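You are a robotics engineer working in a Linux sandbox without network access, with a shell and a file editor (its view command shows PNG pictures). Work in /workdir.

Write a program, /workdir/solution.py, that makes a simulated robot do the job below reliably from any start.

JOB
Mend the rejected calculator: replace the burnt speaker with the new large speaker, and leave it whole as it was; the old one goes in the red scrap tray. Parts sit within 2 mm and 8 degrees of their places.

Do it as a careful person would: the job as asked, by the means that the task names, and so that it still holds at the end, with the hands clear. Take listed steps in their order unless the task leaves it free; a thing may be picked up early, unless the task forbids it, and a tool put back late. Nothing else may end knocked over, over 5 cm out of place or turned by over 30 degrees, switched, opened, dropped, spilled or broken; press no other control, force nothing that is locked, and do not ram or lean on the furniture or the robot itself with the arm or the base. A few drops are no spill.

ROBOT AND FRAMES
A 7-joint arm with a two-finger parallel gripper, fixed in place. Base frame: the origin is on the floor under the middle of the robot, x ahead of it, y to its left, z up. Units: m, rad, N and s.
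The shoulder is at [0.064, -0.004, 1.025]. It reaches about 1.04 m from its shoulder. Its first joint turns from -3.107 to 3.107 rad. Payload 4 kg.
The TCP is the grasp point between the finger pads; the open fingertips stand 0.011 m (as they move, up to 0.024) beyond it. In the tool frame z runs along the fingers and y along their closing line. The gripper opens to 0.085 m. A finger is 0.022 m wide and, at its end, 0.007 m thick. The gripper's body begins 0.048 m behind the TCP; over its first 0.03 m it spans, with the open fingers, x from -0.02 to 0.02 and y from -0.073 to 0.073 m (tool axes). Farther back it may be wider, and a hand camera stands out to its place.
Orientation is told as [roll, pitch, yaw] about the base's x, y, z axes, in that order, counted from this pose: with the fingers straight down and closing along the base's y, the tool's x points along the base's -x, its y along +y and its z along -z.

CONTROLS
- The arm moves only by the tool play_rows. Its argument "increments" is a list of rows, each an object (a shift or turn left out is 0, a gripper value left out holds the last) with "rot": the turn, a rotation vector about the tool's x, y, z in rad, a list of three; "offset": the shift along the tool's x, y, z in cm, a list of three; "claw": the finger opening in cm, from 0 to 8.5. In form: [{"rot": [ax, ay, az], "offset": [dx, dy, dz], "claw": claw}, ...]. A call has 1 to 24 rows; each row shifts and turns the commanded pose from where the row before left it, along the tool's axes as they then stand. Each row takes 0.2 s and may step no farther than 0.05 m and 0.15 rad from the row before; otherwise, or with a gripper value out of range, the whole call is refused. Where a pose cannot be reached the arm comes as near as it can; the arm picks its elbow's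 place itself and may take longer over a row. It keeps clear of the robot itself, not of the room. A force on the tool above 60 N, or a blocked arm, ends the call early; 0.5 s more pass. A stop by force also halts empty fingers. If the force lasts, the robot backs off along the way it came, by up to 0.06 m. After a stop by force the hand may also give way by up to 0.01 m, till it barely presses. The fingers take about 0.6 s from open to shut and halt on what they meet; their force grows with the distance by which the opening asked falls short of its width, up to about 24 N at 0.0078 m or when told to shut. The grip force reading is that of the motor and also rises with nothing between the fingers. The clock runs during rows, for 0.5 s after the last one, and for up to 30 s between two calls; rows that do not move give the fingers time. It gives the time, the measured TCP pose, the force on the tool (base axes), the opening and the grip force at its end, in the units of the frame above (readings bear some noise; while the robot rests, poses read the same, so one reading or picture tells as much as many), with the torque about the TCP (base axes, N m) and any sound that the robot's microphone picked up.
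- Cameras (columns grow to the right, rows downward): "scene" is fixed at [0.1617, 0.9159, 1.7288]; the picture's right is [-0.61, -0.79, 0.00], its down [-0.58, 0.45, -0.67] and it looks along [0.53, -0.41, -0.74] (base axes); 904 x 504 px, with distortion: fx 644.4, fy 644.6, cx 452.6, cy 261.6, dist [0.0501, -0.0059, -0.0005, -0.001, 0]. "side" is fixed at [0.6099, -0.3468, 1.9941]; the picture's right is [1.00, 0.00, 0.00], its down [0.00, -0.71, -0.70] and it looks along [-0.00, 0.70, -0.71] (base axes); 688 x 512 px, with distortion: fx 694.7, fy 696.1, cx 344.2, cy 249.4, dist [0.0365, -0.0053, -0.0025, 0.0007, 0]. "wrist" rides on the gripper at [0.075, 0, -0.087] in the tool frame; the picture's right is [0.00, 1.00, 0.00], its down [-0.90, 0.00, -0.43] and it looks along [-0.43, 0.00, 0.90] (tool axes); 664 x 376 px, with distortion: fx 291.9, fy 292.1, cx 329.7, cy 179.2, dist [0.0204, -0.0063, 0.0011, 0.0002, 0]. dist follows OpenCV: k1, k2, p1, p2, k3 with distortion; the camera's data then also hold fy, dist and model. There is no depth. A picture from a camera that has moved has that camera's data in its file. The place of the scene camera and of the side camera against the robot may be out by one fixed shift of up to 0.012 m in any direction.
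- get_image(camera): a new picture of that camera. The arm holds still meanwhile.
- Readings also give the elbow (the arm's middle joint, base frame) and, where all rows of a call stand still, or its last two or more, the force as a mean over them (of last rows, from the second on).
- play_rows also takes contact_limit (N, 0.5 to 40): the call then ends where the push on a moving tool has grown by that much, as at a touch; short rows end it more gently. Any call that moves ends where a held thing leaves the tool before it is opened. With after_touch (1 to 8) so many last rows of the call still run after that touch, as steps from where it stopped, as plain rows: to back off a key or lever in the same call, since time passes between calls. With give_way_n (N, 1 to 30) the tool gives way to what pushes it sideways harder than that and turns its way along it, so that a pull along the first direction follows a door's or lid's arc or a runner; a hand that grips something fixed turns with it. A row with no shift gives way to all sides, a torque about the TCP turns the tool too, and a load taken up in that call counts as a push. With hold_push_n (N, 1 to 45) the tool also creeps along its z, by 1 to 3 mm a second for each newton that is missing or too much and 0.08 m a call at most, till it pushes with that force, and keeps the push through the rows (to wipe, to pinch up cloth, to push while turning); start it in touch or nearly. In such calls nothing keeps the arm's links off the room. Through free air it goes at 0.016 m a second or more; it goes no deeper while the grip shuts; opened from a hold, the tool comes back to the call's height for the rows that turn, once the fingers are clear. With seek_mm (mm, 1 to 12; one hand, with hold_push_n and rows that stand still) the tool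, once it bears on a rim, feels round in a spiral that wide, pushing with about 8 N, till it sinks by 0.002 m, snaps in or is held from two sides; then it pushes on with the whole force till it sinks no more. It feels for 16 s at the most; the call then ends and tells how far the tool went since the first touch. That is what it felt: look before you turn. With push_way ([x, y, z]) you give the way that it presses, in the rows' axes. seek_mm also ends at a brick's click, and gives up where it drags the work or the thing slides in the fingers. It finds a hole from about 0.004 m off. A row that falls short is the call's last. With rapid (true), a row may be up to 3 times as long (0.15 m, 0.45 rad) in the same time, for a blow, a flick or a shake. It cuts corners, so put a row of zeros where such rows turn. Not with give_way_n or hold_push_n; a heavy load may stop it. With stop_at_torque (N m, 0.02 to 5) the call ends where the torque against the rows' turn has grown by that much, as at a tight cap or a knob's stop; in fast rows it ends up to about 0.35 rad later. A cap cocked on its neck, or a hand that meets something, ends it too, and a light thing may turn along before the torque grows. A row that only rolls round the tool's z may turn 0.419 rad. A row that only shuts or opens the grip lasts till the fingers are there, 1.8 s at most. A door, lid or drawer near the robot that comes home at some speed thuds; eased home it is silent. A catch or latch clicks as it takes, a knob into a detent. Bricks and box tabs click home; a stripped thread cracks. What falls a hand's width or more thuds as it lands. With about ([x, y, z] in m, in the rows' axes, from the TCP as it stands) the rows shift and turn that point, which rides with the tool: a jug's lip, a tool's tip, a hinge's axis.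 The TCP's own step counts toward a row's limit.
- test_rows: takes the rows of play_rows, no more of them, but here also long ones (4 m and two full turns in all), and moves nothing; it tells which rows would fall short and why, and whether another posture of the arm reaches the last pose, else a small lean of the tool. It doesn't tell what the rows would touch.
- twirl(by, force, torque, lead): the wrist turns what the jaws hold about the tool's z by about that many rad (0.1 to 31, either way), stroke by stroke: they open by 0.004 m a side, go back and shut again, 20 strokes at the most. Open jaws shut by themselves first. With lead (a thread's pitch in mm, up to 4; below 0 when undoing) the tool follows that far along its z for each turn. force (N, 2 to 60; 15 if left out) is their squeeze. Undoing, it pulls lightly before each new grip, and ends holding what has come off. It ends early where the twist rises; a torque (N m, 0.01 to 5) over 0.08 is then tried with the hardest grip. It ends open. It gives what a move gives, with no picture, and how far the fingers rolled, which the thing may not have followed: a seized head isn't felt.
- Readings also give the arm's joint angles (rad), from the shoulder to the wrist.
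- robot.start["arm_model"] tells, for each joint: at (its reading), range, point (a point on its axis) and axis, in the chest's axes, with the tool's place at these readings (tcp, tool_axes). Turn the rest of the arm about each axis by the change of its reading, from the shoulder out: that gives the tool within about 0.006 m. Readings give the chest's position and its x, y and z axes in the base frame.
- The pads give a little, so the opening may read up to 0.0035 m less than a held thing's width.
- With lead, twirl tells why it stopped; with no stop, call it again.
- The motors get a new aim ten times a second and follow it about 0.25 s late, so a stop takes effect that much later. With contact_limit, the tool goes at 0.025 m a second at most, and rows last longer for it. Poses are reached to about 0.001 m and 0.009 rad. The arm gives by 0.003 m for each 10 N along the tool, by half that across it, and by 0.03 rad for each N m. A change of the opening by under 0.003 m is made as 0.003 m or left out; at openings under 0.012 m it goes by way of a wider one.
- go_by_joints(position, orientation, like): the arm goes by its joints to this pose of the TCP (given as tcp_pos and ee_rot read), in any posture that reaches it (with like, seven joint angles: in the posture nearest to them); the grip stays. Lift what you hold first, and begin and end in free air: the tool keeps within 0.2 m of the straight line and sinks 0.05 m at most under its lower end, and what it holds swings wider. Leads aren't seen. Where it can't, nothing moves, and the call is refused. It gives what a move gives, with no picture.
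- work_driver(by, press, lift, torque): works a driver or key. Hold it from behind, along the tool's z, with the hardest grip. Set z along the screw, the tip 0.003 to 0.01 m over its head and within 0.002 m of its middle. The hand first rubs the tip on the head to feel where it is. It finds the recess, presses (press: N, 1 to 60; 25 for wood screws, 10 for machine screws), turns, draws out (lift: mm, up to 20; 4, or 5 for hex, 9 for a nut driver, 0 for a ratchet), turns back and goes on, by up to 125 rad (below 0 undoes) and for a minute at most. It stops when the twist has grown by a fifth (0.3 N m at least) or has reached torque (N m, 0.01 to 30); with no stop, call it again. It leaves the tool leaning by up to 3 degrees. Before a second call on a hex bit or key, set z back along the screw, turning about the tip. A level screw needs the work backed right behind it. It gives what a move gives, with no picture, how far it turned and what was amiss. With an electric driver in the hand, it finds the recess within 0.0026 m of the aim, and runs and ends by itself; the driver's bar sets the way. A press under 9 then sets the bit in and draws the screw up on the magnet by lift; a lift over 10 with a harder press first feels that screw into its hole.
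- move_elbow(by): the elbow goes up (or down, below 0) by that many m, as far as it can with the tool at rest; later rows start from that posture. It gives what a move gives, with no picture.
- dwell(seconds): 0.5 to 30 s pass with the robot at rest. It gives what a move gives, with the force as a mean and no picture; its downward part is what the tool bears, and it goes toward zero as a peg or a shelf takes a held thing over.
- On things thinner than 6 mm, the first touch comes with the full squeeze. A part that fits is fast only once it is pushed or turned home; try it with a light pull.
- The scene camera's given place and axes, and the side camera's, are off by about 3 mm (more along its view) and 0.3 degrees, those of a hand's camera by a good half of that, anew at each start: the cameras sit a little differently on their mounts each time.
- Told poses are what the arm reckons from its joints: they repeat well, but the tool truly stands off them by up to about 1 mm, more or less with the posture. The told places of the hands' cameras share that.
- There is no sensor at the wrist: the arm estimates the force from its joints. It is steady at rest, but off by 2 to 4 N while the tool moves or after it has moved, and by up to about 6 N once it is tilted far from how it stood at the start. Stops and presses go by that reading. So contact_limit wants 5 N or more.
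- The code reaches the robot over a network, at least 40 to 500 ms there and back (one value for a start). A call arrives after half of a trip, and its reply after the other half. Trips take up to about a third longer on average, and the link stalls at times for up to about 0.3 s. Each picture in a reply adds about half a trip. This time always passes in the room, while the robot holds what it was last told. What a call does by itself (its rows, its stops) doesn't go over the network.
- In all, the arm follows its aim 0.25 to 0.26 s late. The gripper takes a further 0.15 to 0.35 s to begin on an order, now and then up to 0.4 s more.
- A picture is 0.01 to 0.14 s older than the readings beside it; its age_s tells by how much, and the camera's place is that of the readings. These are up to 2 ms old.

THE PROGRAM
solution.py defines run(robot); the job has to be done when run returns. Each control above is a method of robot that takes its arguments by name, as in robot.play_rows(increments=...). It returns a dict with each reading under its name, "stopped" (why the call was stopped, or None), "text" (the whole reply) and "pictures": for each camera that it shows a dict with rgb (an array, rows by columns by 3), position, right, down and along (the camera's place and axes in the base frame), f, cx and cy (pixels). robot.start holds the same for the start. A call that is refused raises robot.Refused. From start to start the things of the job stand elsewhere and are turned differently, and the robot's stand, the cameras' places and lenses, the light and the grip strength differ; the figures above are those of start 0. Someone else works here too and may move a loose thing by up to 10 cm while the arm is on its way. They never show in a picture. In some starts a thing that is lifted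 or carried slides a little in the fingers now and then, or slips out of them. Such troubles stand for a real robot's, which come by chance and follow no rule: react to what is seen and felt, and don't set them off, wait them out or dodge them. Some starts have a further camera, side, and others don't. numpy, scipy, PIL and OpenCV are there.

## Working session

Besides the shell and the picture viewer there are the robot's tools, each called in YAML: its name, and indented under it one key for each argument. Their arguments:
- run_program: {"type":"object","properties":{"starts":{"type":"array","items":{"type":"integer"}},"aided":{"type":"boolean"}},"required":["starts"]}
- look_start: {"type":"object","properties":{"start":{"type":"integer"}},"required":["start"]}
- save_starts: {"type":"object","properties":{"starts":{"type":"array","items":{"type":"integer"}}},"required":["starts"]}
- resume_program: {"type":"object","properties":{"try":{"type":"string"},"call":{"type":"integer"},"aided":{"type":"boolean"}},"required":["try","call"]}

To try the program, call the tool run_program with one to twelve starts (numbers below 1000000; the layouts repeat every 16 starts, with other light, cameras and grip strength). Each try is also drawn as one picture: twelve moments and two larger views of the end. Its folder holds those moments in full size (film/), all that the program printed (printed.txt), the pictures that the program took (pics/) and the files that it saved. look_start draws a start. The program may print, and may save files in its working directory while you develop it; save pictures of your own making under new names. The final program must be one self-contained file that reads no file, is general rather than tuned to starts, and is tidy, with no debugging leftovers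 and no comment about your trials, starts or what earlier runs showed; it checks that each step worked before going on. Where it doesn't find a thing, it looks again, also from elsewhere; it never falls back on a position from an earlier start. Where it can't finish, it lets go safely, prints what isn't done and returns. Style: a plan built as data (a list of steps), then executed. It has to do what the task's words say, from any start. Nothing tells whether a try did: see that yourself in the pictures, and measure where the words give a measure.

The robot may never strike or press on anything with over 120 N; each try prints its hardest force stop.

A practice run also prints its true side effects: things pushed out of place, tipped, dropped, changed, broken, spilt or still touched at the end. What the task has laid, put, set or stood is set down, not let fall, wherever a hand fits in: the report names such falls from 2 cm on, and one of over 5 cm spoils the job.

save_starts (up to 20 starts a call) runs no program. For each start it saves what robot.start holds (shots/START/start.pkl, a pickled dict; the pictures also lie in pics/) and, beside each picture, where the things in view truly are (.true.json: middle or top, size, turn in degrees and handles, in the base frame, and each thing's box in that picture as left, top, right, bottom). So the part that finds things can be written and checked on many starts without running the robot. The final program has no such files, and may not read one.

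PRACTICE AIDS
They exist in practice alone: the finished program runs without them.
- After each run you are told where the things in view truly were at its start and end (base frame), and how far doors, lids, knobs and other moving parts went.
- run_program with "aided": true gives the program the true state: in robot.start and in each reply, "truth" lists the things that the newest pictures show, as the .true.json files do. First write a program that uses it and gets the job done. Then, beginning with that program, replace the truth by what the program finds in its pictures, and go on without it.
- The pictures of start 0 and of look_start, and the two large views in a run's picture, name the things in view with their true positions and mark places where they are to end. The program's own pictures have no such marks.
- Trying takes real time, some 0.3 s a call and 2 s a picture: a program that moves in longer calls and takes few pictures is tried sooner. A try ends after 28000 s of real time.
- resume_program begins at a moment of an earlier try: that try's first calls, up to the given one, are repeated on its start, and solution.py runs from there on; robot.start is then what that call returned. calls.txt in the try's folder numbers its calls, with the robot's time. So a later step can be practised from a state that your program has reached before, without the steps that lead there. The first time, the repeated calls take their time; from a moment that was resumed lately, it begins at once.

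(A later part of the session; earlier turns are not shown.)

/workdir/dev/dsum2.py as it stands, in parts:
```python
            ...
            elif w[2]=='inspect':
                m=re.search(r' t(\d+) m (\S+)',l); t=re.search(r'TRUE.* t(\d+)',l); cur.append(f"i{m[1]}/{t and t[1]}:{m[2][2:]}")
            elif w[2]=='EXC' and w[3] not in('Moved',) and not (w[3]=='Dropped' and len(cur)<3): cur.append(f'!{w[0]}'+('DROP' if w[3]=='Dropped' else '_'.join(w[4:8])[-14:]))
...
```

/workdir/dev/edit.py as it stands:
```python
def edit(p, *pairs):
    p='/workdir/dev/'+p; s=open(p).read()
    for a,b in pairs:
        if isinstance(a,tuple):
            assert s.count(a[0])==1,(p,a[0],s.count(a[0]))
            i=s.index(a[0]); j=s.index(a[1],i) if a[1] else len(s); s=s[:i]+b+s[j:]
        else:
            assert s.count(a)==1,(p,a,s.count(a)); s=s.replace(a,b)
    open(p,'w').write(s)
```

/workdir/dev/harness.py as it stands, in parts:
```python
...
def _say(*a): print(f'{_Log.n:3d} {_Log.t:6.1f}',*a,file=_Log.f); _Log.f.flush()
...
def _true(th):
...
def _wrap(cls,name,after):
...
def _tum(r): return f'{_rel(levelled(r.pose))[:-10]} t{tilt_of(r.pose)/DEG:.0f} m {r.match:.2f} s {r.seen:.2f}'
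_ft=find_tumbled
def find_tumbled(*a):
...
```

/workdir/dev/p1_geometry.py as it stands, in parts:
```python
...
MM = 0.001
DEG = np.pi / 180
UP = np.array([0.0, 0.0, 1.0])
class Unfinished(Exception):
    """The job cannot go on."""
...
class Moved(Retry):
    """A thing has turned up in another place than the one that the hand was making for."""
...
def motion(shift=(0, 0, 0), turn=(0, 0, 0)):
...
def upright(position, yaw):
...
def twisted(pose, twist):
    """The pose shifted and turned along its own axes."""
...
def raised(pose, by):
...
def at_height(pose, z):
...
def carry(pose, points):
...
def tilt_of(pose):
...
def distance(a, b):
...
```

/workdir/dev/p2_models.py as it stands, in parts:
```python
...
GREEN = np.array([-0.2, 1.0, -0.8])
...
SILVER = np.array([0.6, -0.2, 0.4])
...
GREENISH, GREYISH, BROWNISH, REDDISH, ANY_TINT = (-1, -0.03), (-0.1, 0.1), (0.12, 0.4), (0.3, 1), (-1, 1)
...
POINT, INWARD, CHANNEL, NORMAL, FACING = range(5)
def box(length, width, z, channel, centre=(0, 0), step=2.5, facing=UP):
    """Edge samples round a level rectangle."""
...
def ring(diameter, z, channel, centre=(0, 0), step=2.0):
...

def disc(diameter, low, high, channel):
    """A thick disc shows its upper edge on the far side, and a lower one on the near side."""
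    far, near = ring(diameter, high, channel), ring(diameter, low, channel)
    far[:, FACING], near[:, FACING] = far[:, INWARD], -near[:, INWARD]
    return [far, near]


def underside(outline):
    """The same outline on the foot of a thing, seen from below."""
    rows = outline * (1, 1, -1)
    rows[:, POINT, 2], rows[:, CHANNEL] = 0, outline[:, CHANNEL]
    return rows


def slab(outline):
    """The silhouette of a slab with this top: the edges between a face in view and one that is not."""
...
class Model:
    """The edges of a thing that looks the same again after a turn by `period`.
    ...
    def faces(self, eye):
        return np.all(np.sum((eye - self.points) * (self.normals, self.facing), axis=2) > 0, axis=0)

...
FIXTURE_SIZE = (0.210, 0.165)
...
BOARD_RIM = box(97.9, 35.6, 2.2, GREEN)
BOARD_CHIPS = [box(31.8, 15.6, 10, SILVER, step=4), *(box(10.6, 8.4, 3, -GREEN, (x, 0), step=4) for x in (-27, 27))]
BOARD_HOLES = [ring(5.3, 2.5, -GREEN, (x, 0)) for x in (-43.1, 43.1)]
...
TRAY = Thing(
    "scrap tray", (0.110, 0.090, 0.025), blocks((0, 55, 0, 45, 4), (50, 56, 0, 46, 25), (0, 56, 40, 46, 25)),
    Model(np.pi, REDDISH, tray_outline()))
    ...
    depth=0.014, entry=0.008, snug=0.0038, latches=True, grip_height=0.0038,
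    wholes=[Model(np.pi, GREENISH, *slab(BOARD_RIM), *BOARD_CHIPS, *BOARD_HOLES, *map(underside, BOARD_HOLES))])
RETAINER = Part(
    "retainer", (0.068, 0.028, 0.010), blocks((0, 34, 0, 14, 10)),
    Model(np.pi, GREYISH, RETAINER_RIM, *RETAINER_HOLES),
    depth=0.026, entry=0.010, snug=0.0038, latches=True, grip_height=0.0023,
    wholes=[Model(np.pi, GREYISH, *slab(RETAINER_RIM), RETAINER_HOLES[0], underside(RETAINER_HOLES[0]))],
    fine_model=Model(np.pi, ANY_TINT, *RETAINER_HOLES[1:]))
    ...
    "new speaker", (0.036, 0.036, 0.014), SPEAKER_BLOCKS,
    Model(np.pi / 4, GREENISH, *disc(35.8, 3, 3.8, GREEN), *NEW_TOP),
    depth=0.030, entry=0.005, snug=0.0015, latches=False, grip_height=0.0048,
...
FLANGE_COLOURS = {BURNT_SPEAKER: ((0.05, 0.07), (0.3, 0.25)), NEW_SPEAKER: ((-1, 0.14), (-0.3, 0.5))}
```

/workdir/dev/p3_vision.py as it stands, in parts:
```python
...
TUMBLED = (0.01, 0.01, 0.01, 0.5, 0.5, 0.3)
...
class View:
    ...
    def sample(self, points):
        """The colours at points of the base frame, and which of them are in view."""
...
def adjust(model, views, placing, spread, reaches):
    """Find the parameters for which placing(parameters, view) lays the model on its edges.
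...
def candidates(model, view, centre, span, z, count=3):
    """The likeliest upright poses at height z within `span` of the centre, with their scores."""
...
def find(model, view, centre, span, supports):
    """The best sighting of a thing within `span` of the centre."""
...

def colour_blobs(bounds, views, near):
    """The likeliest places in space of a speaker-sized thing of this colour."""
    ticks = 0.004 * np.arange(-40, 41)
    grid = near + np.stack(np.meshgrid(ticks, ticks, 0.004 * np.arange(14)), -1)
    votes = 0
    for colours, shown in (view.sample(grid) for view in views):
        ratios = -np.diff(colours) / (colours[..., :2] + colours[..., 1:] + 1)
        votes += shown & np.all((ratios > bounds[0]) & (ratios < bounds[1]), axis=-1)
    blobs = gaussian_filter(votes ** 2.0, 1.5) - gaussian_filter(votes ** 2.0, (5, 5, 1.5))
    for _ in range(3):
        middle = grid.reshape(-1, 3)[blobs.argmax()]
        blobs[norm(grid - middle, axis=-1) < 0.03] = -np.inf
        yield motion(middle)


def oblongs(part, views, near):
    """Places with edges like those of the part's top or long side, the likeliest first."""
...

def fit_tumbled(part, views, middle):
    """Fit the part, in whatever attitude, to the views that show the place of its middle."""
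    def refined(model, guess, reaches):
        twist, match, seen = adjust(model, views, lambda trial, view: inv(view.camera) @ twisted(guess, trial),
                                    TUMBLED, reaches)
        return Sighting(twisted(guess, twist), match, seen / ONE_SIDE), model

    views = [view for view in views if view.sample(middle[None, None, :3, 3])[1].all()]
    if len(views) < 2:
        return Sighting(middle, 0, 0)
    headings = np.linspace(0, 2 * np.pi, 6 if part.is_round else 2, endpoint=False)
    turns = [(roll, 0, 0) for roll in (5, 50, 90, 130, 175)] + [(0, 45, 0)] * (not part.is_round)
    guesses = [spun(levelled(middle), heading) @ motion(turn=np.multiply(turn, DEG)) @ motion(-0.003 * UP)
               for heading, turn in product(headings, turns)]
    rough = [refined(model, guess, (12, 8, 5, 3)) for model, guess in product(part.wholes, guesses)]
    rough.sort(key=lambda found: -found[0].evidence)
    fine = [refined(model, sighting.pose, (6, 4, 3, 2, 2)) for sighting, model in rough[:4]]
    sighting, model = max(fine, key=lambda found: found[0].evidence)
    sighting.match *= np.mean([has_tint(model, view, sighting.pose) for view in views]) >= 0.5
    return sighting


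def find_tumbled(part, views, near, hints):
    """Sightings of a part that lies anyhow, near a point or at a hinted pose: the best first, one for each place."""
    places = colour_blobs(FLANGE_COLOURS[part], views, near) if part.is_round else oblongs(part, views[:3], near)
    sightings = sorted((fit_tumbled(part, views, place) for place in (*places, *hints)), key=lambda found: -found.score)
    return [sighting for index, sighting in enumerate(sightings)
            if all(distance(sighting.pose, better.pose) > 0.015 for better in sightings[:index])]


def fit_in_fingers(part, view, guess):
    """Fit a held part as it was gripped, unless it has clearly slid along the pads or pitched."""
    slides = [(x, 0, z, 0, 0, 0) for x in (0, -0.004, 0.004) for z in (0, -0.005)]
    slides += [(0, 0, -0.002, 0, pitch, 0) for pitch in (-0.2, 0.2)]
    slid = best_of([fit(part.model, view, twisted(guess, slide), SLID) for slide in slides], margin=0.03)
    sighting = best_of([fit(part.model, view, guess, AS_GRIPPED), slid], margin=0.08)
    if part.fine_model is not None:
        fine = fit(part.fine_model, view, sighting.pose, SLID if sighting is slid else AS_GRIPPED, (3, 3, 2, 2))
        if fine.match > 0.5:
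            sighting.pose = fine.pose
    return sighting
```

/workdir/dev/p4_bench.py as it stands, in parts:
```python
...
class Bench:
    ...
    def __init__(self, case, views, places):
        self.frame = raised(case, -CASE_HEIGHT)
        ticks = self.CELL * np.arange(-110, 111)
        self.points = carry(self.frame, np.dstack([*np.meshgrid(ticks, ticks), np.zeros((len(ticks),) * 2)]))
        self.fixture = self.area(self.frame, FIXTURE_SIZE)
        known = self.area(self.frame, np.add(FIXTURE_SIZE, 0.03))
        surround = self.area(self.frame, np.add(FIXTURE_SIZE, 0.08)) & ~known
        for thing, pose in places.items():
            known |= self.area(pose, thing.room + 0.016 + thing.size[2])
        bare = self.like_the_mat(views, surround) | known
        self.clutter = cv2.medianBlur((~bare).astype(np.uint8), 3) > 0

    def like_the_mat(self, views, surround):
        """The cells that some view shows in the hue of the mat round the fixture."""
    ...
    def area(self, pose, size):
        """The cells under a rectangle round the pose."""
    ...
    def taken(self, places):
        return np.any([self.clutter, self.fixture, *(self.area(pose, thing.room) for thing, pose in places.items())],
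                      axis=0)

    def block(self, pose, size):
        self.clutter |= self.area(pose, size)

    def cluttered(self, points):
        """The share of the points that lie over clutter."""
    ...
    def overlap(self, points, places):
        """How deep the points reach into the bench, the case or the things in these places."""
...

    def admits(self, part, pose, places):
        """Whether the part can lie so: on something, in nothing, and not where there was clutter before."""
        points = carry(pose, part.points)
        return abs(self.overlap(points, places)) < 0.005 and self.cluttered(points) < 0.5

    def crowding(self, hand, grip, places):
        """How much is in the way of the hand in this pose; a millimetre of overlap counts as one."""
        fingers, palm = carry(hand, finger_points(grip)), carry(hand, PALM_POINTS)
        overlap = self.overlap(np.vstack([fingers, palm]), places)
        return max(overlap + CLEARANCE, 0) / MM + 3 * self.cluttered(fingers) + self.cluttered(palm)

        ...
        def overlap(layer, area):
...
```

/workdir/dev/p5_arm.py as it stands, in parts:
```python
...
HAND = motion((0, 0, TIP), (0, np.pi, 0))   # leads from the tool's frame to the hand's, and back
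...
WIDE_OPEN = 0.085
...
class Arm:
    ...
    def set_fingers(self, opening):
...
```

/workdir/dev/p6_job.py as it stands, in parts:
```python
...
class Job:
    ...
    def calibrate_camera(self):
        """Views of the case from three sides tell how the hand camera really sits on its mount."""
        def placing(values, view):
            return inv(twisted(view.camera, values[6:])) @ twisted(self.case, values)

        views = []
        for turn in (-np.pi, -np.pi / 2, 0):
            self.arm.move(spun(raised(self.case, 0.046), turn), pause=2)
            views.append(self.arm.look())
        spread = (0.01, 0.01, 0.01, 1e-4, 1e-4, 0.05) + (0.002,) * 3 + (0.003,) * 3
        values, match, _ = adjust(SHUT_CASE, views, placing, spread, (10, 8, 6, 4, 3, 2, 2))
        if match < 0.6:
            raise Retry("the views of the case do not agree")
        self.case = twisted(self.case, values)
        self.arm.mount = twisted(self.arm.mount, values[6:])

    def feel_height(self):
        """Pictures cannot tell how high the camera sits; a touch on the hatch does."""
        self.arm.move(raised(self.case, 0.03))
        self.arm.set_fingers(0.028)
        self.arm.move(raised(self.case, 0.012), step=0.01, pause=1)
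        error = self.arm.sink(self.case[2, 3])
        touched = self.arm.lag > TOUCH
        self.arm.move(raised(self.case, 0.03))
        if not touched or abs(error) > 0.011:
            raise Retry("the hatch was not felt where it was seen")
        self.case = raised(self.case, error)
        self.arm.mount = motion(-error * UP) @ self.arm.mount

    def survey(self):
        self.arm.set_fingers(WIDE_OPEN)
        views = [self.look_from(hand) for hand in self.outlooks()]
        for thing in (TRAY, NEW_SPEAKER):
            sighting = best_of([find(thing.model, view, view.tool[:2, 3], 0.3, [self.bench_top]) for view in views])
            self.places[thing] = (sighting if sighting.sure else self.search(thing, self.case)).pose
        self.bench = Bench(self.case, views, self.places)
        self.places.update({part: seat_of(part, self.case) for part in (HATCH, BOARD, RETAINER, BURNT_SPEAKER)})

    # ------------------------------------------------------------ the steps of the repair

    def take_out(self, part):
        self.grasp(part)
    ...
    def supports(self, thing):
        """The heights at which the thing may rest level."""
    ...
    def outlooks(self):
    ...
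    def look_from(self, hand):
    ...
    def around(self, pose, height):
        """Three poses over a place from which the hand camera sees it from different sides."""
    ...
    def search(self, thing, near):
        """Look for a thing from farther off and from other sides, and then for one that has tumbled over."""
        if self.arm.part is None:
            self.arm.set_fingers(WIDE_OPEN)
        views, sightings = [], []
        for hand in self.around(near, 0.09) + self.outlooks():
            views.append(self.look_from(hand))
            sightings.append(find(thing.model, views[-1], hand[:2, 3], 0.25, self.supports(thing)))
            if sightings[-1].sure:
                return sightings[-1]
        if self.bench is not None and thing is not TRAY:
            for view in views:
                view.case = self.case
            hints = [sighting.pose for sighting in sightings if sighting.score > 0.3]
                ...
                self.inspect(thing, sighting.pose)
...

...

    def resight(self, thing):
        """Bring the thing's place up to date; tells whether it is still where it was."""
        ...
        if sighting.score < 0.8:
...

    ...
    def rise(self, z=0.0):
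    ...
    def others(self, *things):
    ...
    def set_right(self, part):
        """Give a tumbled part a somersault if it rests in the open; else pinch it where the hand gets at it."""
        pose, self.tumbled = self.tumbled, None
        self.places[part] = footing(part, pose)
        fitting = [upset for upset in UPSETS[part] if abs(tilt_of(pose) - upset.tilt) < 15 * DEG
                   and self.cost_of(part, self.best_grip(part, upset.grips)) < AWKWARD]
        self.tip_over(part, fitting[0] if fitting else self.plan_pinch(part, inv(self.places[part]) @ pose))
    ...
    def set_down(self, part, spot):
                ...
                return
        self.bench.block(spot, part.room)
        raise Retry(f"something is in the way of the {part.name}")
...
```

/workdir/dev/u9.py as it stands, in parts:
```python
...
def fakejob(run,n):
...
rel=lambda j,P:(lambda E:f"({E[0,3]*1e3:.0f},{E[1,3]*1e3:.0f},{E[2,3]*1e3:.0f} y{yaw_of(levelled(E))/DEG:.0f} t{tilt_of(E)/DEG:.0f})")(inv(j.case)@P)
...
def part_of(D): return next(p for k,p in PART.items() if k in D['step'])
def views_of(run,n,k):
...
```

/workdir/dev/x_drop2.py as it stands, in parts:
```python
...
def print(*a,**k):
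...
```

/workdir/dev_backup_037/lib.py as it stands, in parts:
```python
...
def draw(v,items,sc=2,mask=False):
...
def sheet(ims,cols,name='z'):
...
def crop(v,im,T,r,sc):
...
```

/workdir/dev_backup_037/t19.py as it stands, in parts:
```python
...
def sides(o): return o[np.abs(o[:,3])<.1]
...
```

```bash
cd /workdir; python3 - <<'E'
exec(open('/workdir/dev/edit.py').read())
edit('p2_models.py',
("""        return np.all(np.sum((eye - self.points) * (self.normals, self.facing), axis=2) > 0, axis=0)""",
"""        \"\"\"Which samples the eye can see; marks on a face are lost at a grazing angle.\"\"\"
        rays = (eye - self.points) / norm(eye - self.points, axis=1, keepdims=True)
        least = 0.35 * np.all(self.normals == self.facing, axis=1)
        return np.all(np.sum(rays * (self.normals, self.facing), axis=2) > least, axis=0)"""))
E
cat > /tmp/v.py <<'E'
exec(open('/workdir/dev/u9.py').read())
for run,n,k in (('038_start0',57,5),):
    views,D=views_of(run,n,k); j=fakejob(run,n); part=part_of(D); near=at_height(views[0].tool@HAND,j.bench_top+0.008); t0=time.time()
    oth=j.others(part); T=j.case@motion((0.009,-0.018,-0.016))
    for i,p in enumerate(oblongs(part,views[:3],near[:3,3])):
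        if distance(p,T)<0.03:
            s=fit_tumbled(part,views,p); print(i,rel(j,p),j.bench.overlap(p[None,:3,3]+0.004*UP,oth),j.bench.cluttered(p[None,:3,3]),rel(j,s.pose),s.score,j.bench.admits(part,s.pose,oth))
E
python3 /tmp/v.py
```

```text
3 (19,-10,-17 y179 t0) -0.007564634327788981 0.0 (10,-10,-22 y1 t66) 0.4993473044114632 False
4 (7,-11,-17 y179 t0) -0.002778077436801708 0.0 (10,-10,-21 y1 t66) 0.5122153336967002 False
13 (-2,-13,-37 y179 t0) 0.004872184441360047 0.0 (-2,-13,-37 y179 t0) 0.0 False
14 (11,-13,-17 y-176 t0) -0.003989335302313164 0.0 (10,-20,-16 y-179 t114) 0.5128619200744948 False
18 (10,-16,-17 y-176 t0) -0.0070812961552913015 0.0 (9,-22,-13 y0 t139) 0.73382365191814 True
23 (8,-17,-17 y-176 t0) -0.008260335917856361 0.0 (9,-22,-13 y0 t139) 0.732288768150964 True
24 (8,-17,-17 y179 t0) -0.008260335917856361 0.0 (9,-22,-13 y0 t139) 0.7284690086609484 True
25 (16,-13,-37 y-176 t0) 0.0029999820118966902 0.0 (16,-13,-37 y-176 t0) 0.0 False
33 (18,-13,-37 y179 t0) 0.0029999883898585156 0.0 (18,-13,-37 y179 t0) 0.0 False
35 (-12,-12,-17 y-176 t0) -0.003132311482148549 0.0 (-20,-12,-32 y176 t88) 0.2193480116862676 False
44 (0,-18,-17 y179 t0) -0.00956595138682937 0.0 (9,-22,-13 y0 t139) 0.7322033263173325 True
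46 (31,-8,-17 y-171 t0) -0.006449221438493248 0.0 (47,-12,-36 y-175 t90) 0.18715812074737875 False
49 (10,-21,-17 y179 t0) -0.011808337474069182 0.0 (9,-22,-13 y0 t139) 0.732006958637846 True
52 (6,4,-17 y45 t0) -0.00277807854070068 0.0 (10,0,-10 y-141 t74) 0.3115862201190904 False
63 (6,-5,-37 y174 t0) 0.007221922310873704 0.0 (6,-5,-37 y174 t0) 0.0 False
64 (-7,-18,-37 y76 t0) 0.002999890550367451 0.0 (-7,-18,-37 y76 t0) 0.0 False
65 (6,-19,-17 y179 t0) -0.010674859314473324 0.0 (9,-22,-13 y-180 t139) 0.73223310363929 True
71 (18,-1,-37 y179 t0) 0.0030000481992263073 0.0 (18,-1,-37 y179 t0) 0.0 False
75 (12,0,-17 y-176 t0) -0.0027780801196778514 0.0 (17,-13,-39 y157 t102) 0.20126275931984564 False
77 (13,-17,-37 y179 t0) 0.002999953848487752 0.0 (13,-17,-37 y179 t0) 0.0 False
78 (5,-23,-37 y-176 t0) 0.00299990107279971 0.0 (5,-23,-37 y-176 t0) 0.0 False
84 (21,-14,-37 y179 t0) 0.0029999948250098163 0.0 (21,-14,-37 y179 t0) 0.0 False
95 (16,-22,-37 y179 t0) 0.0029999374043776783 0.0 (16,-22,-37 y179 t0) 0.0 False
103 (30,-38,-17 y96 t0) 0.005205325493239404 0.0 (30,-38,-17 y96 t0) 0.0 False
```

```bash
cd /workdir; python3 - <<'E'
exec(open('/workdir/dev/edit.py').read())
edit('p3_vision.py',
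(("def colour_blobs(","def fit_tumbled("),'''def colour_blobs(bounds, views, near, span):
    """The likeliest places in space of a speaker-sized thing of this colour."""
    ticks = np.arange(-span, span, 0.004)
    grid = near + np.stack(np.meshgrid(ticks, ticks, 0.004 * np.arange(14)), -1)
    votes = 0
    for colours, shown in (view.sample(grid) for view in views):
        ratios = -np.diff(colours) / (colours[..., :2] + colours[..., 1:] + 1)
        votes += shown & np.all((ratios > bounds[0]) & (ratios < bounds[1]), axis=-1)
    blobs = gaussian_filter(votes ** 2.0, 1.5) - gaussian_filter(votes ** 2.0, (5, 5, 1.5))
    for _ in range(3):
        middle = grid.reshape(-1, 3)[blobs.argmax()]
        blobs[norm(grid - middle, axis=-1) < 0.03] = -np.inf
        yield motion(middle)


def likely_places(part, views, near, span):
    """Where a tumbled part may be: where its colour is, or edges like those of its top or long side."""
    models = [part.model]
    if part.is_round:
        yield from colour_blobs(FLANGE_COLOURS[part], views, near, span)
    else:
        length, *widths = np.divide(part.size, MM)
        models += [Model(np.pi, ANY_TINT, box(length, width, 5, part.model.channels[0])) for width in widths]
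    found = [candidate for model, view, rise in product(models, views[:3], (-0.005, 0.015))
             for candidate in candidates(model, view, near, span, near[2] + rise, count=6)]
    yield from (pose for _, pose in sorted(found, key=lambda candidate: -candidate[0]))


def distinct(poses, gap):
    """The poses that are not close to an earlier one."""
    kept = []
    for pose in poses:
        if all(distance(pose, other) > gap for other in kept):
            kept.append(pose)
    return kept


'''),
(("def find_tumbled(","def fit_in_fingers("),""))
edit('p4_bench.py',
("""        self.clutter = cv2.medianBlur((~bare).astype(np.uint8), 3) > 0
""","""        self.clutter = cv2.medianBlur((~bare).astype(np.uint8), 3) > 0
        self.barred = self.area(self.frame, FIXTURE_SIZE)
"""),
("        self.fixture = self.area(self.frame, FIXTURE_SIZE)\n",""),
("""        return np.any([self.clutter, self.fixture, *(self.area(pose, thing.room) for thing, pose in places.items())],
                      axis=0)

    def block(self, pose, size):
        self.clutter |= self.area(pose, size)""","""        areas = [self.area(pose, thing.room) for thing, pose in places.items()]
        return np.any([self.clutter, self.barred, *areas], axis=0)

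    def bar(self, pose, size):
        self.barred |= self.area(pose, size)"""),
(("    def admits(","    def crowding("),'''    def is_vacant(self, pose, places):
        point = raised(pose, 0.004)[None, :3, 3]
        return self.overlap(point, places) < 0 and not self.cluttered(point)

    def admits(self, part, pose, places):
        """Whether the part can lie so: on something, in nothing, and not where there was clutter before."""
        points = carry(pose, part.points)
        return abs(self.overlap(points, places)) < 0.006 and self.cluttered(points) < 0.7

'''))
edit('p6_job.py',
("self.bench.block(spot","self.bench.bar(spot"),
(("        views, sightings = [], []","    def resight("),'''        views = []
        for hand in self.around(near, 0.09) + self.outlooks():
            views.append(self.look_from(hand))
            sighting = find(thing.model, views[-1], hand[:2, 3], 0.25, self.supports(thing))
            if sighting.sure:
                return sighting
        if self.bench is not None and thing is not TRAY:
            poses = [sighting.pose for sighting in self.find_tumbled(thing, views, near, 0.16)]
            for pose in distinct(poses, 0.025)[:3]:
                self.inspect(thing, pose)
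        raise Unfinished(f"the {thing.name} is nowhere to be seen")

    def find_tumbled(self, part, views, near, span):
        """Sightings of the part in any attitude that its surroundings admit, the best first."""
        others = self.others(part)
        for view in views:
            view.case = self.case
        places = [near, *likely_places(part, views, at_height(near, self.bench_top + 0.008)[:3, 3], span)]
        places = distinct([place for place in places if self.bench.is_vacant(place, others)], 0.006)
        sightings = [fit_tumbled(part, views, place) for place in places[:10 if part.is_round else 40]]
        return sorted((sighting for sighting in sightings if self.bench.admits(part, sighting.pose, others)),
                      key=lambda sighting: -sighting.score)

    def inspect(self, part, pose):
        """Look closely at a place from three sides. If the part is there, note how it lies and begin again.

        Grey parts have many look-alikes, so they have to match better."""
        self.rise()
        self.arm.set_fingers(WIDE_OPEN)
        views = [self.look_from(hand) for hand in self.around(pose, 0.05)]
        for sighting in self.find_tumbled(part, views, pose, 0.02)[:1]:
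            if sighting.score > (0.62 if part.model.tint == GREYISH else 0.45):
                self.tumbled = sighting.pose
                raise Moved(f"the {part.name} lies awkwardly")

'''),
("""        pose, self.tumbled = self.tumbled, None
""","""        pose, self.tumbled = self.tumbled, None
        if part is RETAINER and tilt_of(pose) > 100 * DEG:
            pose = pose @ motion(part.size[2] * UP, (np.pi, 0, 0))
"""))
edit('harness.py',
(("_ft=find_tumbled",None),'''_wrap(Job,'find_tumbled',lambda s,r,p,v,n,span: _say(' tumbled?' if span>0.1 else ' inspect',*map(_tum,r[:1]),_true(p)))
'''))
E
sed -i 's/cur.append(f"i{m\[1\]}\/{t and t\[1\]}:{m\[2\]\[2:\]}")/cur.append(f"i{m and m[1]}\/{t and t[1]}:{m and m[2][2:]}")/' dev/dsum2.py
cat > /tmp/v.py <<'E'
exec(open('/workdir/dev/u9.py').read())
C=[('039_start0',78,6),('039_start2',97,6),('038_start0',57,5),('038_start8',87,5),('037_start146',53,5),('038_start1',66,5),('038_start2',36,5),('038_start9',36,5),('038_start9',44,5),('034_start5',41,5),('039_start8',87,3),('039_start5',180,3),('039_start0',81,3),('039_start2',100,3)]
for run,n,k in C[int(sys.argv[1])::2]:
    views,D=views_of(run,n,k); j=fakejob(run,n); part=part_of(D); near=at_height(views[0].tool@HAND,j.bench_top+0.02); t0=time.time()
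    r=j.find_tumbled(part,views,near,0.16 if k>3 else 0.02); ps=distinct([s.pose for s in r],0.025)[:3]
    print(run,n,*[f'{s.score:.2f}'+rel(j,s.pose) for s in r if any(s.pose is p for p in ps)],f'{time.time()-t0:.0f}s',flush=True)
E
(python3 /tmp/v.py 0 >/tmp/a.txt 2>&1 & python3 /tmp/v.py 1 >/tmp/b.txt 2>&1; wait); cat /tmp/a.txt /tmp/b.txt
```

```text
039_start0 78 0.89(24,217,-21 y5 t133) 0.48(-168,-32,-11 y91 t123) 0.44(84,40,-29 y90 t58) 38s
038_start0 57 0.73(9,-22,-13 y0 t139) 0.73(15,202,-21 y-180 t43) 0.61(-161,-57,-17 y90 t28) 28s
037_start146 53 0.52(-2,16,-18 y0 t49) 46s
038_start2 36 0.39(97,-28,-29 y11 t52) 0.28(-196,20,-16 y179 t88) 0.00(-6,4,-9 y2 t128) 17s
038_start9 44 0.75(42,-13,-13 y-57 t60) 19s
039_start8 87 0.57(1,18,-17 y-0 t132) 10s
039_start0 81 0.50(9,205,-22 y-174 t55) 0.00(10,233,-19 y48 t110) 15s
039_start2 97 0.76(-9,15,-21 y-180 t40) 0.53(-84,36,-25 y-90 t175) 0.47(-160,-31,-16 y-89 t58) 36s
038_start8 87 0.69(-220,55,-25 y153 t89) 0.52(-111,10,-18 y91 t54) 0.46(-106,38,-25 y93 t55) 34s
038_start1 66 0.71(-106,14,-35 y-121 t12) 0.33(-229,-21,-21 y164 t169) 0.00(39,211,-27 y32 t129) 13s
038_start9 36 0.69(99,-33,-25 y83 t44) 0.35(-229,-21,-20 y-173 t168) 15s
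034_start5 41 0.60(-6,1,-14 y165 t170) 0.00(119,-79,-20 y-100 t121) 0.00(78,173,-27 y-7 t131) 44s
039_start5 180 0.82(165,-69,-25 y35 t89) 0.38(157,-92,-21 y-145 t109) 0.00(161,-42,-17 y129 t86) 33s
039_start2 100 0.62(16,207,-22 y-174 t61) 0.15(-3,235,-19 y-87 t98) 0.00(29,237,-23 y-34 t89) 13s
```

```bash
cd /workdir; python3 - <<'E'
exec(open('/workdir/dev/edit.py').read())
edit('p2_models.py',
(("def disc(","def underside("),'''def thick(outline, low):
    """A thick thing shows its upper edge on the far side, and a lower one on the near side."""
    far, near = outline.copy(), outline.copy()
    far[:, FACING], near[:, FACING], near[:, POINT, 2] = outline[:, INWARD], -outline[:, INWARD], low
    return [far, near]


'''),
("*disc(35.8, 3, 3.8, GREEN)","*thick(ring(35.8, 3.8, GREEN), 3)"),
("""    wholes=[Model(np.pi, GREENISH, *slab(BOARD_RIM), *BOARD_CHIPS, *BOARD_HOLES, *map(underside, BOARD_HOLES))])""",
"""    wholes=[Model(np.pi, GREENISH, *slab(BOARD_RIM), *thick(box(31.8, 15.6, 10, SILVER, step=2), 2.2),
                  *BOARD_CHIPS[1:], *BOARD_HOLES, *map(underside, BOARD_HOLES))])"""))
E
cat > /tmp/v.py <<'E'
exec(open('/workdir/dev/u9.py').read())
ims=[]
for run,n,k,p in [('039_start8',87,3,(1,16,-18,0)),('037_start146',53,5,(-2,16,-18,0))]:
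    views,D=views_of(run,n,k); j=fakejob(run,n); part=part_of(D)
    P=j.case@upright(np.array(p[:3])*MM,p[3]*DEG)
    for roll in (-48,132):
        g=P@motion(turn=(roll*DEG,0,0)); m=part.wholes[0]
        tw,ma,se=adjust(m,views,lambda t,v: inv(v.camera)@twisted(g,t),TUMBLED,(6,4,3,2,2)); print(rel(j,twisted(g,tw)),round(ma,2),round(se/.4,2))
        if roll<0: ims+=[crop(v,draw(v,[(m,twisted(g,tw))],3),P,200,3) for v in (views[0],views[1],views[-2+(k==3)])]
sheet(ims,3)
for run,n,p in (('039_start0',78,(24,217,-21,5)),('038_start0',57,(15,202,-21,0)),('039_start2',97,(16,207,-22,5))):
    j=fakejob(run,n); print([round(j.bench.cluttered(carry(j.case@upright(np.array(p[:3])*MM,p[3]*DEG)@motion(turn=(r*DEG,0,0)),RETAINER.points)),2) for r in (-133,-45,45,133)])
E
python3 /tmp/v.py
```

```text
(1,16,-18 y-0 t47) 0.5 0.76
(1,18,-17 y-0 t132) 0.57 0.46
(-2,16,-18 y0 t48) 0.49 0.61
(-2,18,-17 y0 t131) 0.51 0.39
[np.float64(0.97), np.float64(0.96), np.float64(0.71), np.float64(0.71)]
[np.float64(0.38), np.float64(0.38), np.float64(0.08), np.float64(0.08)]
[np.float64(0.61), np.float64(0.6), np.float64(0.26), np.float64(0.25)]
```

View /workdir/pics/z.png

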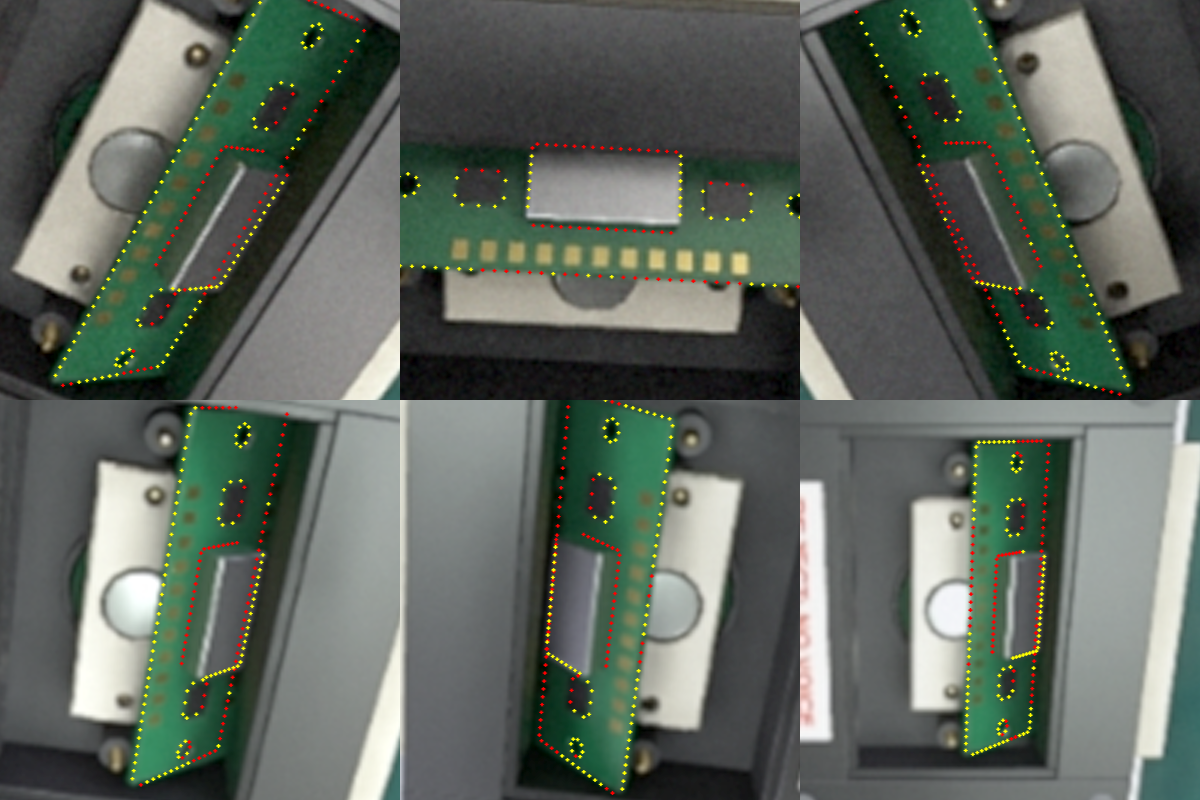

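```bash
cd /workdir; wc dev/p*.py; cat dev/p1_geometry.py dev/p2_models.py
```

```text
  122   406  3051 dev/p1_geometry.py
  252  1561 11331 dev/p2_models.py
  316  2088 15858 dev/p3_vision.py
  214  1396 10811 dev/p4_bench.py
  149   828  7130 dev/p5_arm.py
  489  2497 23574 dev/p6_job.py
   51   205  1939 dev/p7_plan.py
 1593  8981 73694 total
"""Replace the burnt speaker of the rejected calculator with the new large one.

Things are found by fitting edge models of them to the pictures. Poses are 4x4 matrices in
the base frame unless a name says otherwise; lengths are in metres, angles in radians.
"""
import re
from contextlib import suppress
from dataclasses import dataclass
from functools import cached_property
from itertools import product
from typing import Callable

import cv2
import numpy as np
from numpy.linalg import inv, norm
from scipy.ndimage import gaussian_filter
from scipy.optimize import differential_evolution
from scipy.spatial.transform import Rotation

MM = 0.001
DEG = np.pi / 180
UP = np.array([0.0, 0.0, 1.0])


class Unfinished(Exception):
    """The job cannot go on."""


class Retry(Exception):
    """A step has not worked, but may if it is begun again."""


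class Moved(Retry):
    """A thing has turned up in another place than the one that the hand was making for."""


class Dropped(Retry):
    """A part has slipped out of the fingers at the given pose."""

    def __init__(self, part, pose):
        super().__init__(f"the {part.name} slipped out of the fingers")
        self.part, self.pose = part, pose


# ---------------------------------------------------------------- poses

def motion(shift=(0, 0, 0), turn=(0, 0, 0)):
    pose = np.eye(4)
    pose[:3, :3] = Rotation.from_rotvec(np.array(turn, float)).as_matrix()
    pose[:3, 3] = shift
    return pose


def upright(position, yaw):
    return motion(position, (0, 0, yaw))


def twisted(pose, twist):
    """The pose shifted and turned along its own axes."""
    return pose @ motion(twist[:3], twist[3:6])


def raised(pose, by):
    return motion(by * UP) @ pose


def at_height(pose, z):
    return raised(pose, z - pose[2, 3])


def carry(pose, points):
    return points @ pose[:3, :3].T + pose[:3, 3]


def yaw_of(pose):
    return np.arctan2(pose[1, 0] - pose[0, 1], pose[0, 0] + pose[1, 1])


def turn_of(pose):
    return Rotation.from_matrix(pose[:3, :3]).as_rotvec()


def spun(pose, angle):
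    return pose @ upright((0, 0, 0), angle)


def lean_of(pose):
    """The turn about a level axis that is left once the yaw is taken out."""
    return turn_of(spun(pose, -yaw_of(pose)))


def tilt_of(pose):
    return np.arccos(np.clip(pose[2, 2], -1, 1))


def levelled(pose):
    """The upright pose whose x has the same heading."""
    return upright(pose[:3, 3], np.arctan2(pose[1, 0], pose[0, 0]))


def spun_towards(pose, yaw, period):
    """Of the poses that lie whole periods apart, the one nearest to the yaw."""
    return spun(pose, period * round(wrapped(yaw - yaw_of(pose)) / period))


def tipped(pose, turn):
    """The pose turned where it stands, about the base's axes."""
    return motion(pose[:3, 3], turn) @ motion(turn=turn_of(pose))


def flat_distance(a, b):
    return np.hypot(*(a[:2, 3] - b[:2, 3]))


def distance(a, b):
    return norm(a[:3, 3] - b[:3, 3])


def wrapped(angle, period=2 * np.pi):
    return (angle + period / 2) % period - period / 2


# ---------------------------------------------------------------- what the things look like

# Colour channels in which the inside of an outline is brighter than its outside.
LIGHT = np.array([1, 1, 1]) / 3
DARK = -LIGHT
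GREEN = np.array([-0.2, 1.0, -0.8])
RED = np.array([1.0, -1, 0])
BROWN = np.array([1.0, -0.3, -0.7])
SILVER = np.array([0.6, -0.2, 0.4])

# Ranges of (red - green) / (red + green).
GREENISH, GREYISH, BROWNISH, REDDISH, ANY_TINT = (-1, -0.03), (-0.1, 0.1), (0.12, 0.4), (0.3, 1), (-1, 1)

# Plates that stand in for the gripper's outline (tool frame): x, z from, z to, and y from and
# to, counted outwards from a finger's pad.
GRIPPER_SHAPE = np.array([
    (12, -18, 25, -1, 9), (0, -18, 25, -1, 9), (-12, -18, 25, -1, 9),
    (6, -22, 10, 0, 16), (0, -22, 10, 0, 16),
    (12, -80, -15, -2, 22), (10, -80, -27, -2, 44), (10, -80, -36, -2, 90),
    (20, -200, -56, -80, 80)]) * MM


# An edge sample is a row of five vectors: its point (mm), the way into the face that it bounds, its colour
# channel, that face's normal, and a further side that it has to be seen from.
POINT, INWARD, CHANNEL, NORMAL, FACING = range(5)


def box(length, width, z, channel, centre=(0, 0), step=2.5, facing=UP):
    """Edge samples round a level rectangle."""
    rows = []
    for inward, depth, side in (((1, 0), length, width), ((-1, 0), length, width),
                                ((0, 1), width, length), ((0, -1), width, length)):
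        inward = np.array(inward)
        count = max(1, round(side / step))
        for along in ((np.arange(count) + 0.5) / count - 0.5) * side:
            point = centre - depth / 2 * inward + along * inward[::-1]
            rows.append([(*point, z), (*inward, 0), channel, UP, facing])
    return np.array(rows)


def ring(diameter, z, channel, centre=(0, 0), step=2.0):
    angles = np.linspace(0, 2 * np.pi, round(np.pi * diameter / step), endpoint=False)
    return np.array([[(*(centre + diameter / 2 * out), z), (*-out, 0), channel, UP, UP]
                     for out in np.stack([np.cos(angles), np.sin(angles)], 1)])


def thick(outline, low):
    """A thick thing shows its upper edge on the far side, and a lower one on the near side."""
    far, near = outline.copy(), outline.copy()
    far[:, FACING], near[:, FACING], near[:, POINT, 2] = outline[:, INWARD], -outline[:, INWARD], low
    return [far, near]


def underside(outline):
    """The same outline on the foot of a thing, seen from below."""
    rows = outline * (1, 1, -1)
    rows[:, POINT, 2], rows[:, CHANNEL] = 0, outline[:, CHANNEL]
    return rows


def slab(outline):
    """The silhouette of a slab with this top: the edges between a face in view and one that is not."""
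    top, side = outline.copy(), outline.copy()
    top[:, FACING] = outline[:, INWARD]
    side[:, INWARD], side[:, NORMAL], side[:, FACING] = -UP, -outline[:, INWARD], -UP
    return [top, side, underside(top), underside(side)]


def turned(outline, angle):
    rows = carry(upright((0, 0, 0), angle), outline)
    rows[:, CHANNEL] = outline[:, CHANNEL]
    return rows


def speaker_windows(channel):
    """The eight windows in a speaker's flange; the magnet hides those behind it."""
    window = box(4.5, 4.5, 4, channel, (13.3, 0), step=4, facing=(10, 0, 4.5))
    return [turned(window, k * np.pi / 4) for k in range(8)]


def burnt_cross():
    arm = box(6, 2.4, 14.3, 1.7 * RED, (4.6, 0), step=2)
    arm = arm[arm[:, INWARD, 0] <= 0]
    return [turned(arm, (k + 0.5) * np.pi / 2) for k in range(4)]


def case_outline():
    """Along the fixture's walls the rim only counts where it hides the gap between the two."""
    rows = box(150.2, 125.2, 0, DARK, step=3)
    walled = np.abs(rows[:, POINT, :2]).min(axis=1) < 49
    rows[walled, FACING] = rows[walled, INWARD] - 0.1 * UP
    return rows


def tray_outline():
    """The rim without its rounded corners."""
    rows = box(111, 91, 25, RED, step=4)
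    return rows[(np.abs(rows[:, POINT, :2]) < (46, 36)).any(axis=1)]


def blocks(*rows):
    """A body that is its own mirror image along x and y, as rows of x from, x to, y from, y to and top (mm)."""
    rows = np.array(rows) * MM
    rows[:, (0, 2)] = np.where(rows[:, (0, 2)] > 0, rows[:, (0, 2)], -np.inf)
    return rows


def depths_in(body, points):
    """How deep each point lies in one of the body's blocks; below zero if it is outside."""
    x, y, z = np.abs(points[..., :1]), np.abs(points[..., 1:2]), points[..., 2:]
    x_from, x_to, y_from, y_to, top = body.T
    return np.min([x - x_from, x_to - x, y - y_from, y_to - y, top - z], axis=0).max(axis=-1)


class Model:
    """The edges of a thing that looks the same again after a turn by `period`.

    `tint` is the range of its redness just inside the first outline."""

    def __init__(self, period, tint, *outlines):
        points, self.inward, self.channels, self.normals, self.facing = np.concatenate(outlines).swapaxes(0, 1)
        self.points = points * MM
        self.tangents = np.cross(self.normals, self.inward)
        self.period, self.tint = period, tint
        self.surface = (self.points + 2 * MM * self.inward)[:len(outlines[0])]
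        self.radius = np.hypot(*self.points[:, :2].T).max()

    def faces(self, eye):
        """Which samples the eye can see; marks on a face are lost at a grazing angle."""
        rays = (eye - self.points) / norm(eye - self.points, axis=1, keepdims=True)
        least = 0.35 * np.all(self.normals == self.facing, axis=1)
        return np.all(np.sum(rays * (self.normals, self.facing), axis=2) > least, axis=0)

    def layers(self):
        """The samples grouped by height and channel."""
        keys = np.column_stack([np.round(self.points[:, 2] / (2 * MM)), self.channels])
        return [np.all(keys == key, axis=1) for key in np.unique(keys, axis=0)]


@dataclass(eq=False)
class Thing:
    """Something on the bench; its pose is that of the middle of its foot."""
    name: str
    size: tuple
    blocks: np.ndarray
    model: Model

    @property
    def room(self):
        return np.array(self.size[:2])


@dataclass(eq=False)
class Part(Thing):
    depth: float        # of its seat below the top of the case
    entry: float        # height over the seat at which it meets its pins or rim
    snug: float         # below this height over the seat it has passed them
    latches: bool
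    grip_height: float  # of the fingertips over its foot
    wholes: list        # models that serve however it lies
    fine_model: Model = None

    @property
    def handle(self):
        """Length and width of its last block, which is the one to take it by."""
        return 2 * self.blocks[-1, (1, 3)]

    @property
    def opening(self):
        return self.handle[1] + SLACKS[0]

    @property
    def room(self):
        """Its outline together with the open fingers."""
        return np.maximum(self.size[:2], (0, self.opening + 0.018))

    @property
    def is_round(self):
        return self.size[0] == self.size[1]

    @cached_property
    def points(self):
        """Points all through it."""
        ticks = [np.linspace(0, extent, round(extent / (1.5 * MM)) + 1) for extent in self.size]
        grid = np.stack(np.meshgrid(*ticks), -1).reshape(-1, 3) - np.multiply(self.size, (0.5, 0.5, 0))
        radial = grid * UP + np.outer(norm(grid[:, :2], axis=1), (1, 0, 0))
        return grid[depths_in(self.blocks, radial if self.is_round else grid) > -0.1 * MM]


# The case's pose is that of the middle of its top, with the reject label towards -y.
CASE_EDGES = [case_outline(), box(80, 17, 0.6, LIGHT, (0, -50), step=2)]
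CASE = Model(2 * np.pi, ANY_TINT, *CASE_EDGES)
SHUT_CASE = Model(2 * np.pi, ANY_TINT, *CASE_EDGES, box(108.8, 70.8, -0.1, LIGHT, step=3))
CASE_HEIGHT = 0.040      # over the bench, in its fixture
FIXTURE_SIZE = (0.210, 0.165)
TRAY_FLOOR = 0.004

SLACKS = (0.011, 0.006)  # by which the fingers open wider than a part: as a rule, and where room is short

# The bench, the fixture's plate and walls, the case's floor, ledge and walls, and its posts and pins.
CASE_BLOCKS = blocks(
    (0, 900, 0, 900, -40), (0, 100, 0, 75, -35), (76, 88, 0, 40, -7), (0, 50, 63, 76, -7),
    (0, 75, 0, 63, -30), (52, 75, 0, 63, -4), (0, 75, 33, 63, -4), (55, 75, 0, 63, 0), (0, 75, 36, 63, 0),
    (24, 33, 0, 4.5, -26), (26.5, 30.5, 0, 2, -16), (38.5, 47.5, 0, 4.5, -14), (41, 45, 0, 2, -6))
SPEAKER_BLOCKS = blocks((0, 18, 0, 18, 4), (0, 9, 0, 9, 14))

HATCH_EDGES = box(108.8, 70.8, 3.9, LIGHT), box(49, 11, 16, LIGHT, step=6)
BOARD_RIM = box(97.9, 35.6, 2.2, GREEN)
BOARD_CHIPS = [box(31.8, 15.6, 10, SILVER, step=4), *(box(10.6, 8.4, 3, -GREEN, (x, 0), step=4) for x in (-27, 27))]
BOARD_HOLES = [ring(5.3, 2.5, -GREEN, (x, 0)) for x in (-43.1, 43.1)]
RETAINER_RIM = box(68.1, 27.8, 10.3, LIGHT, step=2)
RETAINER_HOLES = [ring(20.2, 10.5, DARK), *(ring(5, 10.7, DARK, (x, 0), step=1) for x in (-28.5, 28.5))]
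BURNT_TOP = [ring(17.8, 14, BROWN, step=1.5), *burnt_cross(), *speaker_windows(DARK)]
NEW_TOP = [ring(17.6, 14, SILVER), *speaker_windows(-GREEN)]

TRAY = Thing(
    "scrap tray", (0.110, 0.090, 0.025), blocks((0, 55, 0, 45, 4), (50, 56, 0, 46, 25), (0, 56, 40, 46, 25)),
    Model(np.pi, REDDISH, tray_outline()))
HATCH = Part(
    "hatch", (0.109, 0.071, 0.016), blocks((0, 55, 0, 36, 4), (0, 25, 0, 6, 16)),
    Model(np.pi, GREYISH, *HATCH_EDGES),
    depth=0.004, entry=0.004, snug=0.0017, latches=True, grip_height=0.0048,
    wholes=[Model(np.pi, GREYISH, *slab(HATCH_EDGES[0]), HATCH_EDGES[1])])
BOARD = Part(
    "voice board", (0.098, 0.036, 0.010), blocks((0, 49, 0, 18, 3), (0, 16, 0, 8, 10)),
    Model(np.pi, GREENISH, BOARD_RIM, *BOARD_CHIPS, *BOARD_HOLES,
          *(box(3.1, 3.9, 2.6, BROWN, (x, y), step=4) for x in range(-30, 31, 6) for y in (-14.1, 14.1))),
    depth=0.014, entry=0.008, snug=0.0038, latches=True, grip_height=0.0038,
    wholes=[Model(np.pi, GREENISH, *slab(BOARD_RIM), *thick(box(31.8, 15.6, 10, SILVER, step=2), 2.2),
                  *BOARD_CHIPS[1:], *BOARD_HOLES, *map(underside, BOARD_HOLES))])
RETAINER = Part(
    "retainer", (0.068, 0.028, 0.010), blocks((0, 34, 0, 14, 10)),
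    Model(np.pi, GREYISH, RETAINER_RIM, *RETAINER_HOLES),
    depth=0.026, entry=0.010, snug=0.0038, latches=True, grip_height=0.0023,
    wholes=[Model(np.pi, GREYISH, *slab(RETAINER_RIM), RETAINER_HOLES[0], underside(RETAINER_HOLES[0]))],
    fine_model=Model(np.pi, ANY_TINT, *RETAINER_HOLES[1:]))
BURNT_SPEAKER = Part(
    "burnt speaker", (0.036, 0.036, 0.014), SPEAKER_BLOCKS,
    Model(np.pi / 2, BROWNISH, *BURNT_TOP),
    depth=0.030, entry=0.005, snug=0.0015, latches=False, grip_height=0.0048,
    wholes=[Model(np.pi / 2, (0.05, 0.35), *slab(ring(35.8, 3.9, channel)), *BURNT_TOP) for channel in (BROWN, -RED)])
NEW_SPEAKER = Part(
    "new speaker", (0.036, 0.036, 0.014), SPEAKER_BLOCKS,
    Model(np.pi / 4, GREENISH, *thick(ring(35.8, 3.8, GREEN), 3), *NEW_TOP),
    depth=0.030, entry=0.005, snug=0.0015, latches=False, grip_height=0.0048,
    wholes=[Model(np.pi / 4, GREENISH, *slab(ring(35.8, 3.9, GREEN)), *NEW_TOP)],
    fine_model=Model(np.pi / 4, ANY_TINT, ring(35.8, 3.9, GREEN), *speaker_windows(-GREEN)))

# The lowest and highest ratios red-green and green-blue of a speaker's flange.
FLANGE_COLOURS = {BURNT_SPEAKER: ((0.05, 0.07), (0.3, 0.25)), NEW_SPEAKER: ((-1, 0.14), (-0.3, 0.5))}
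```

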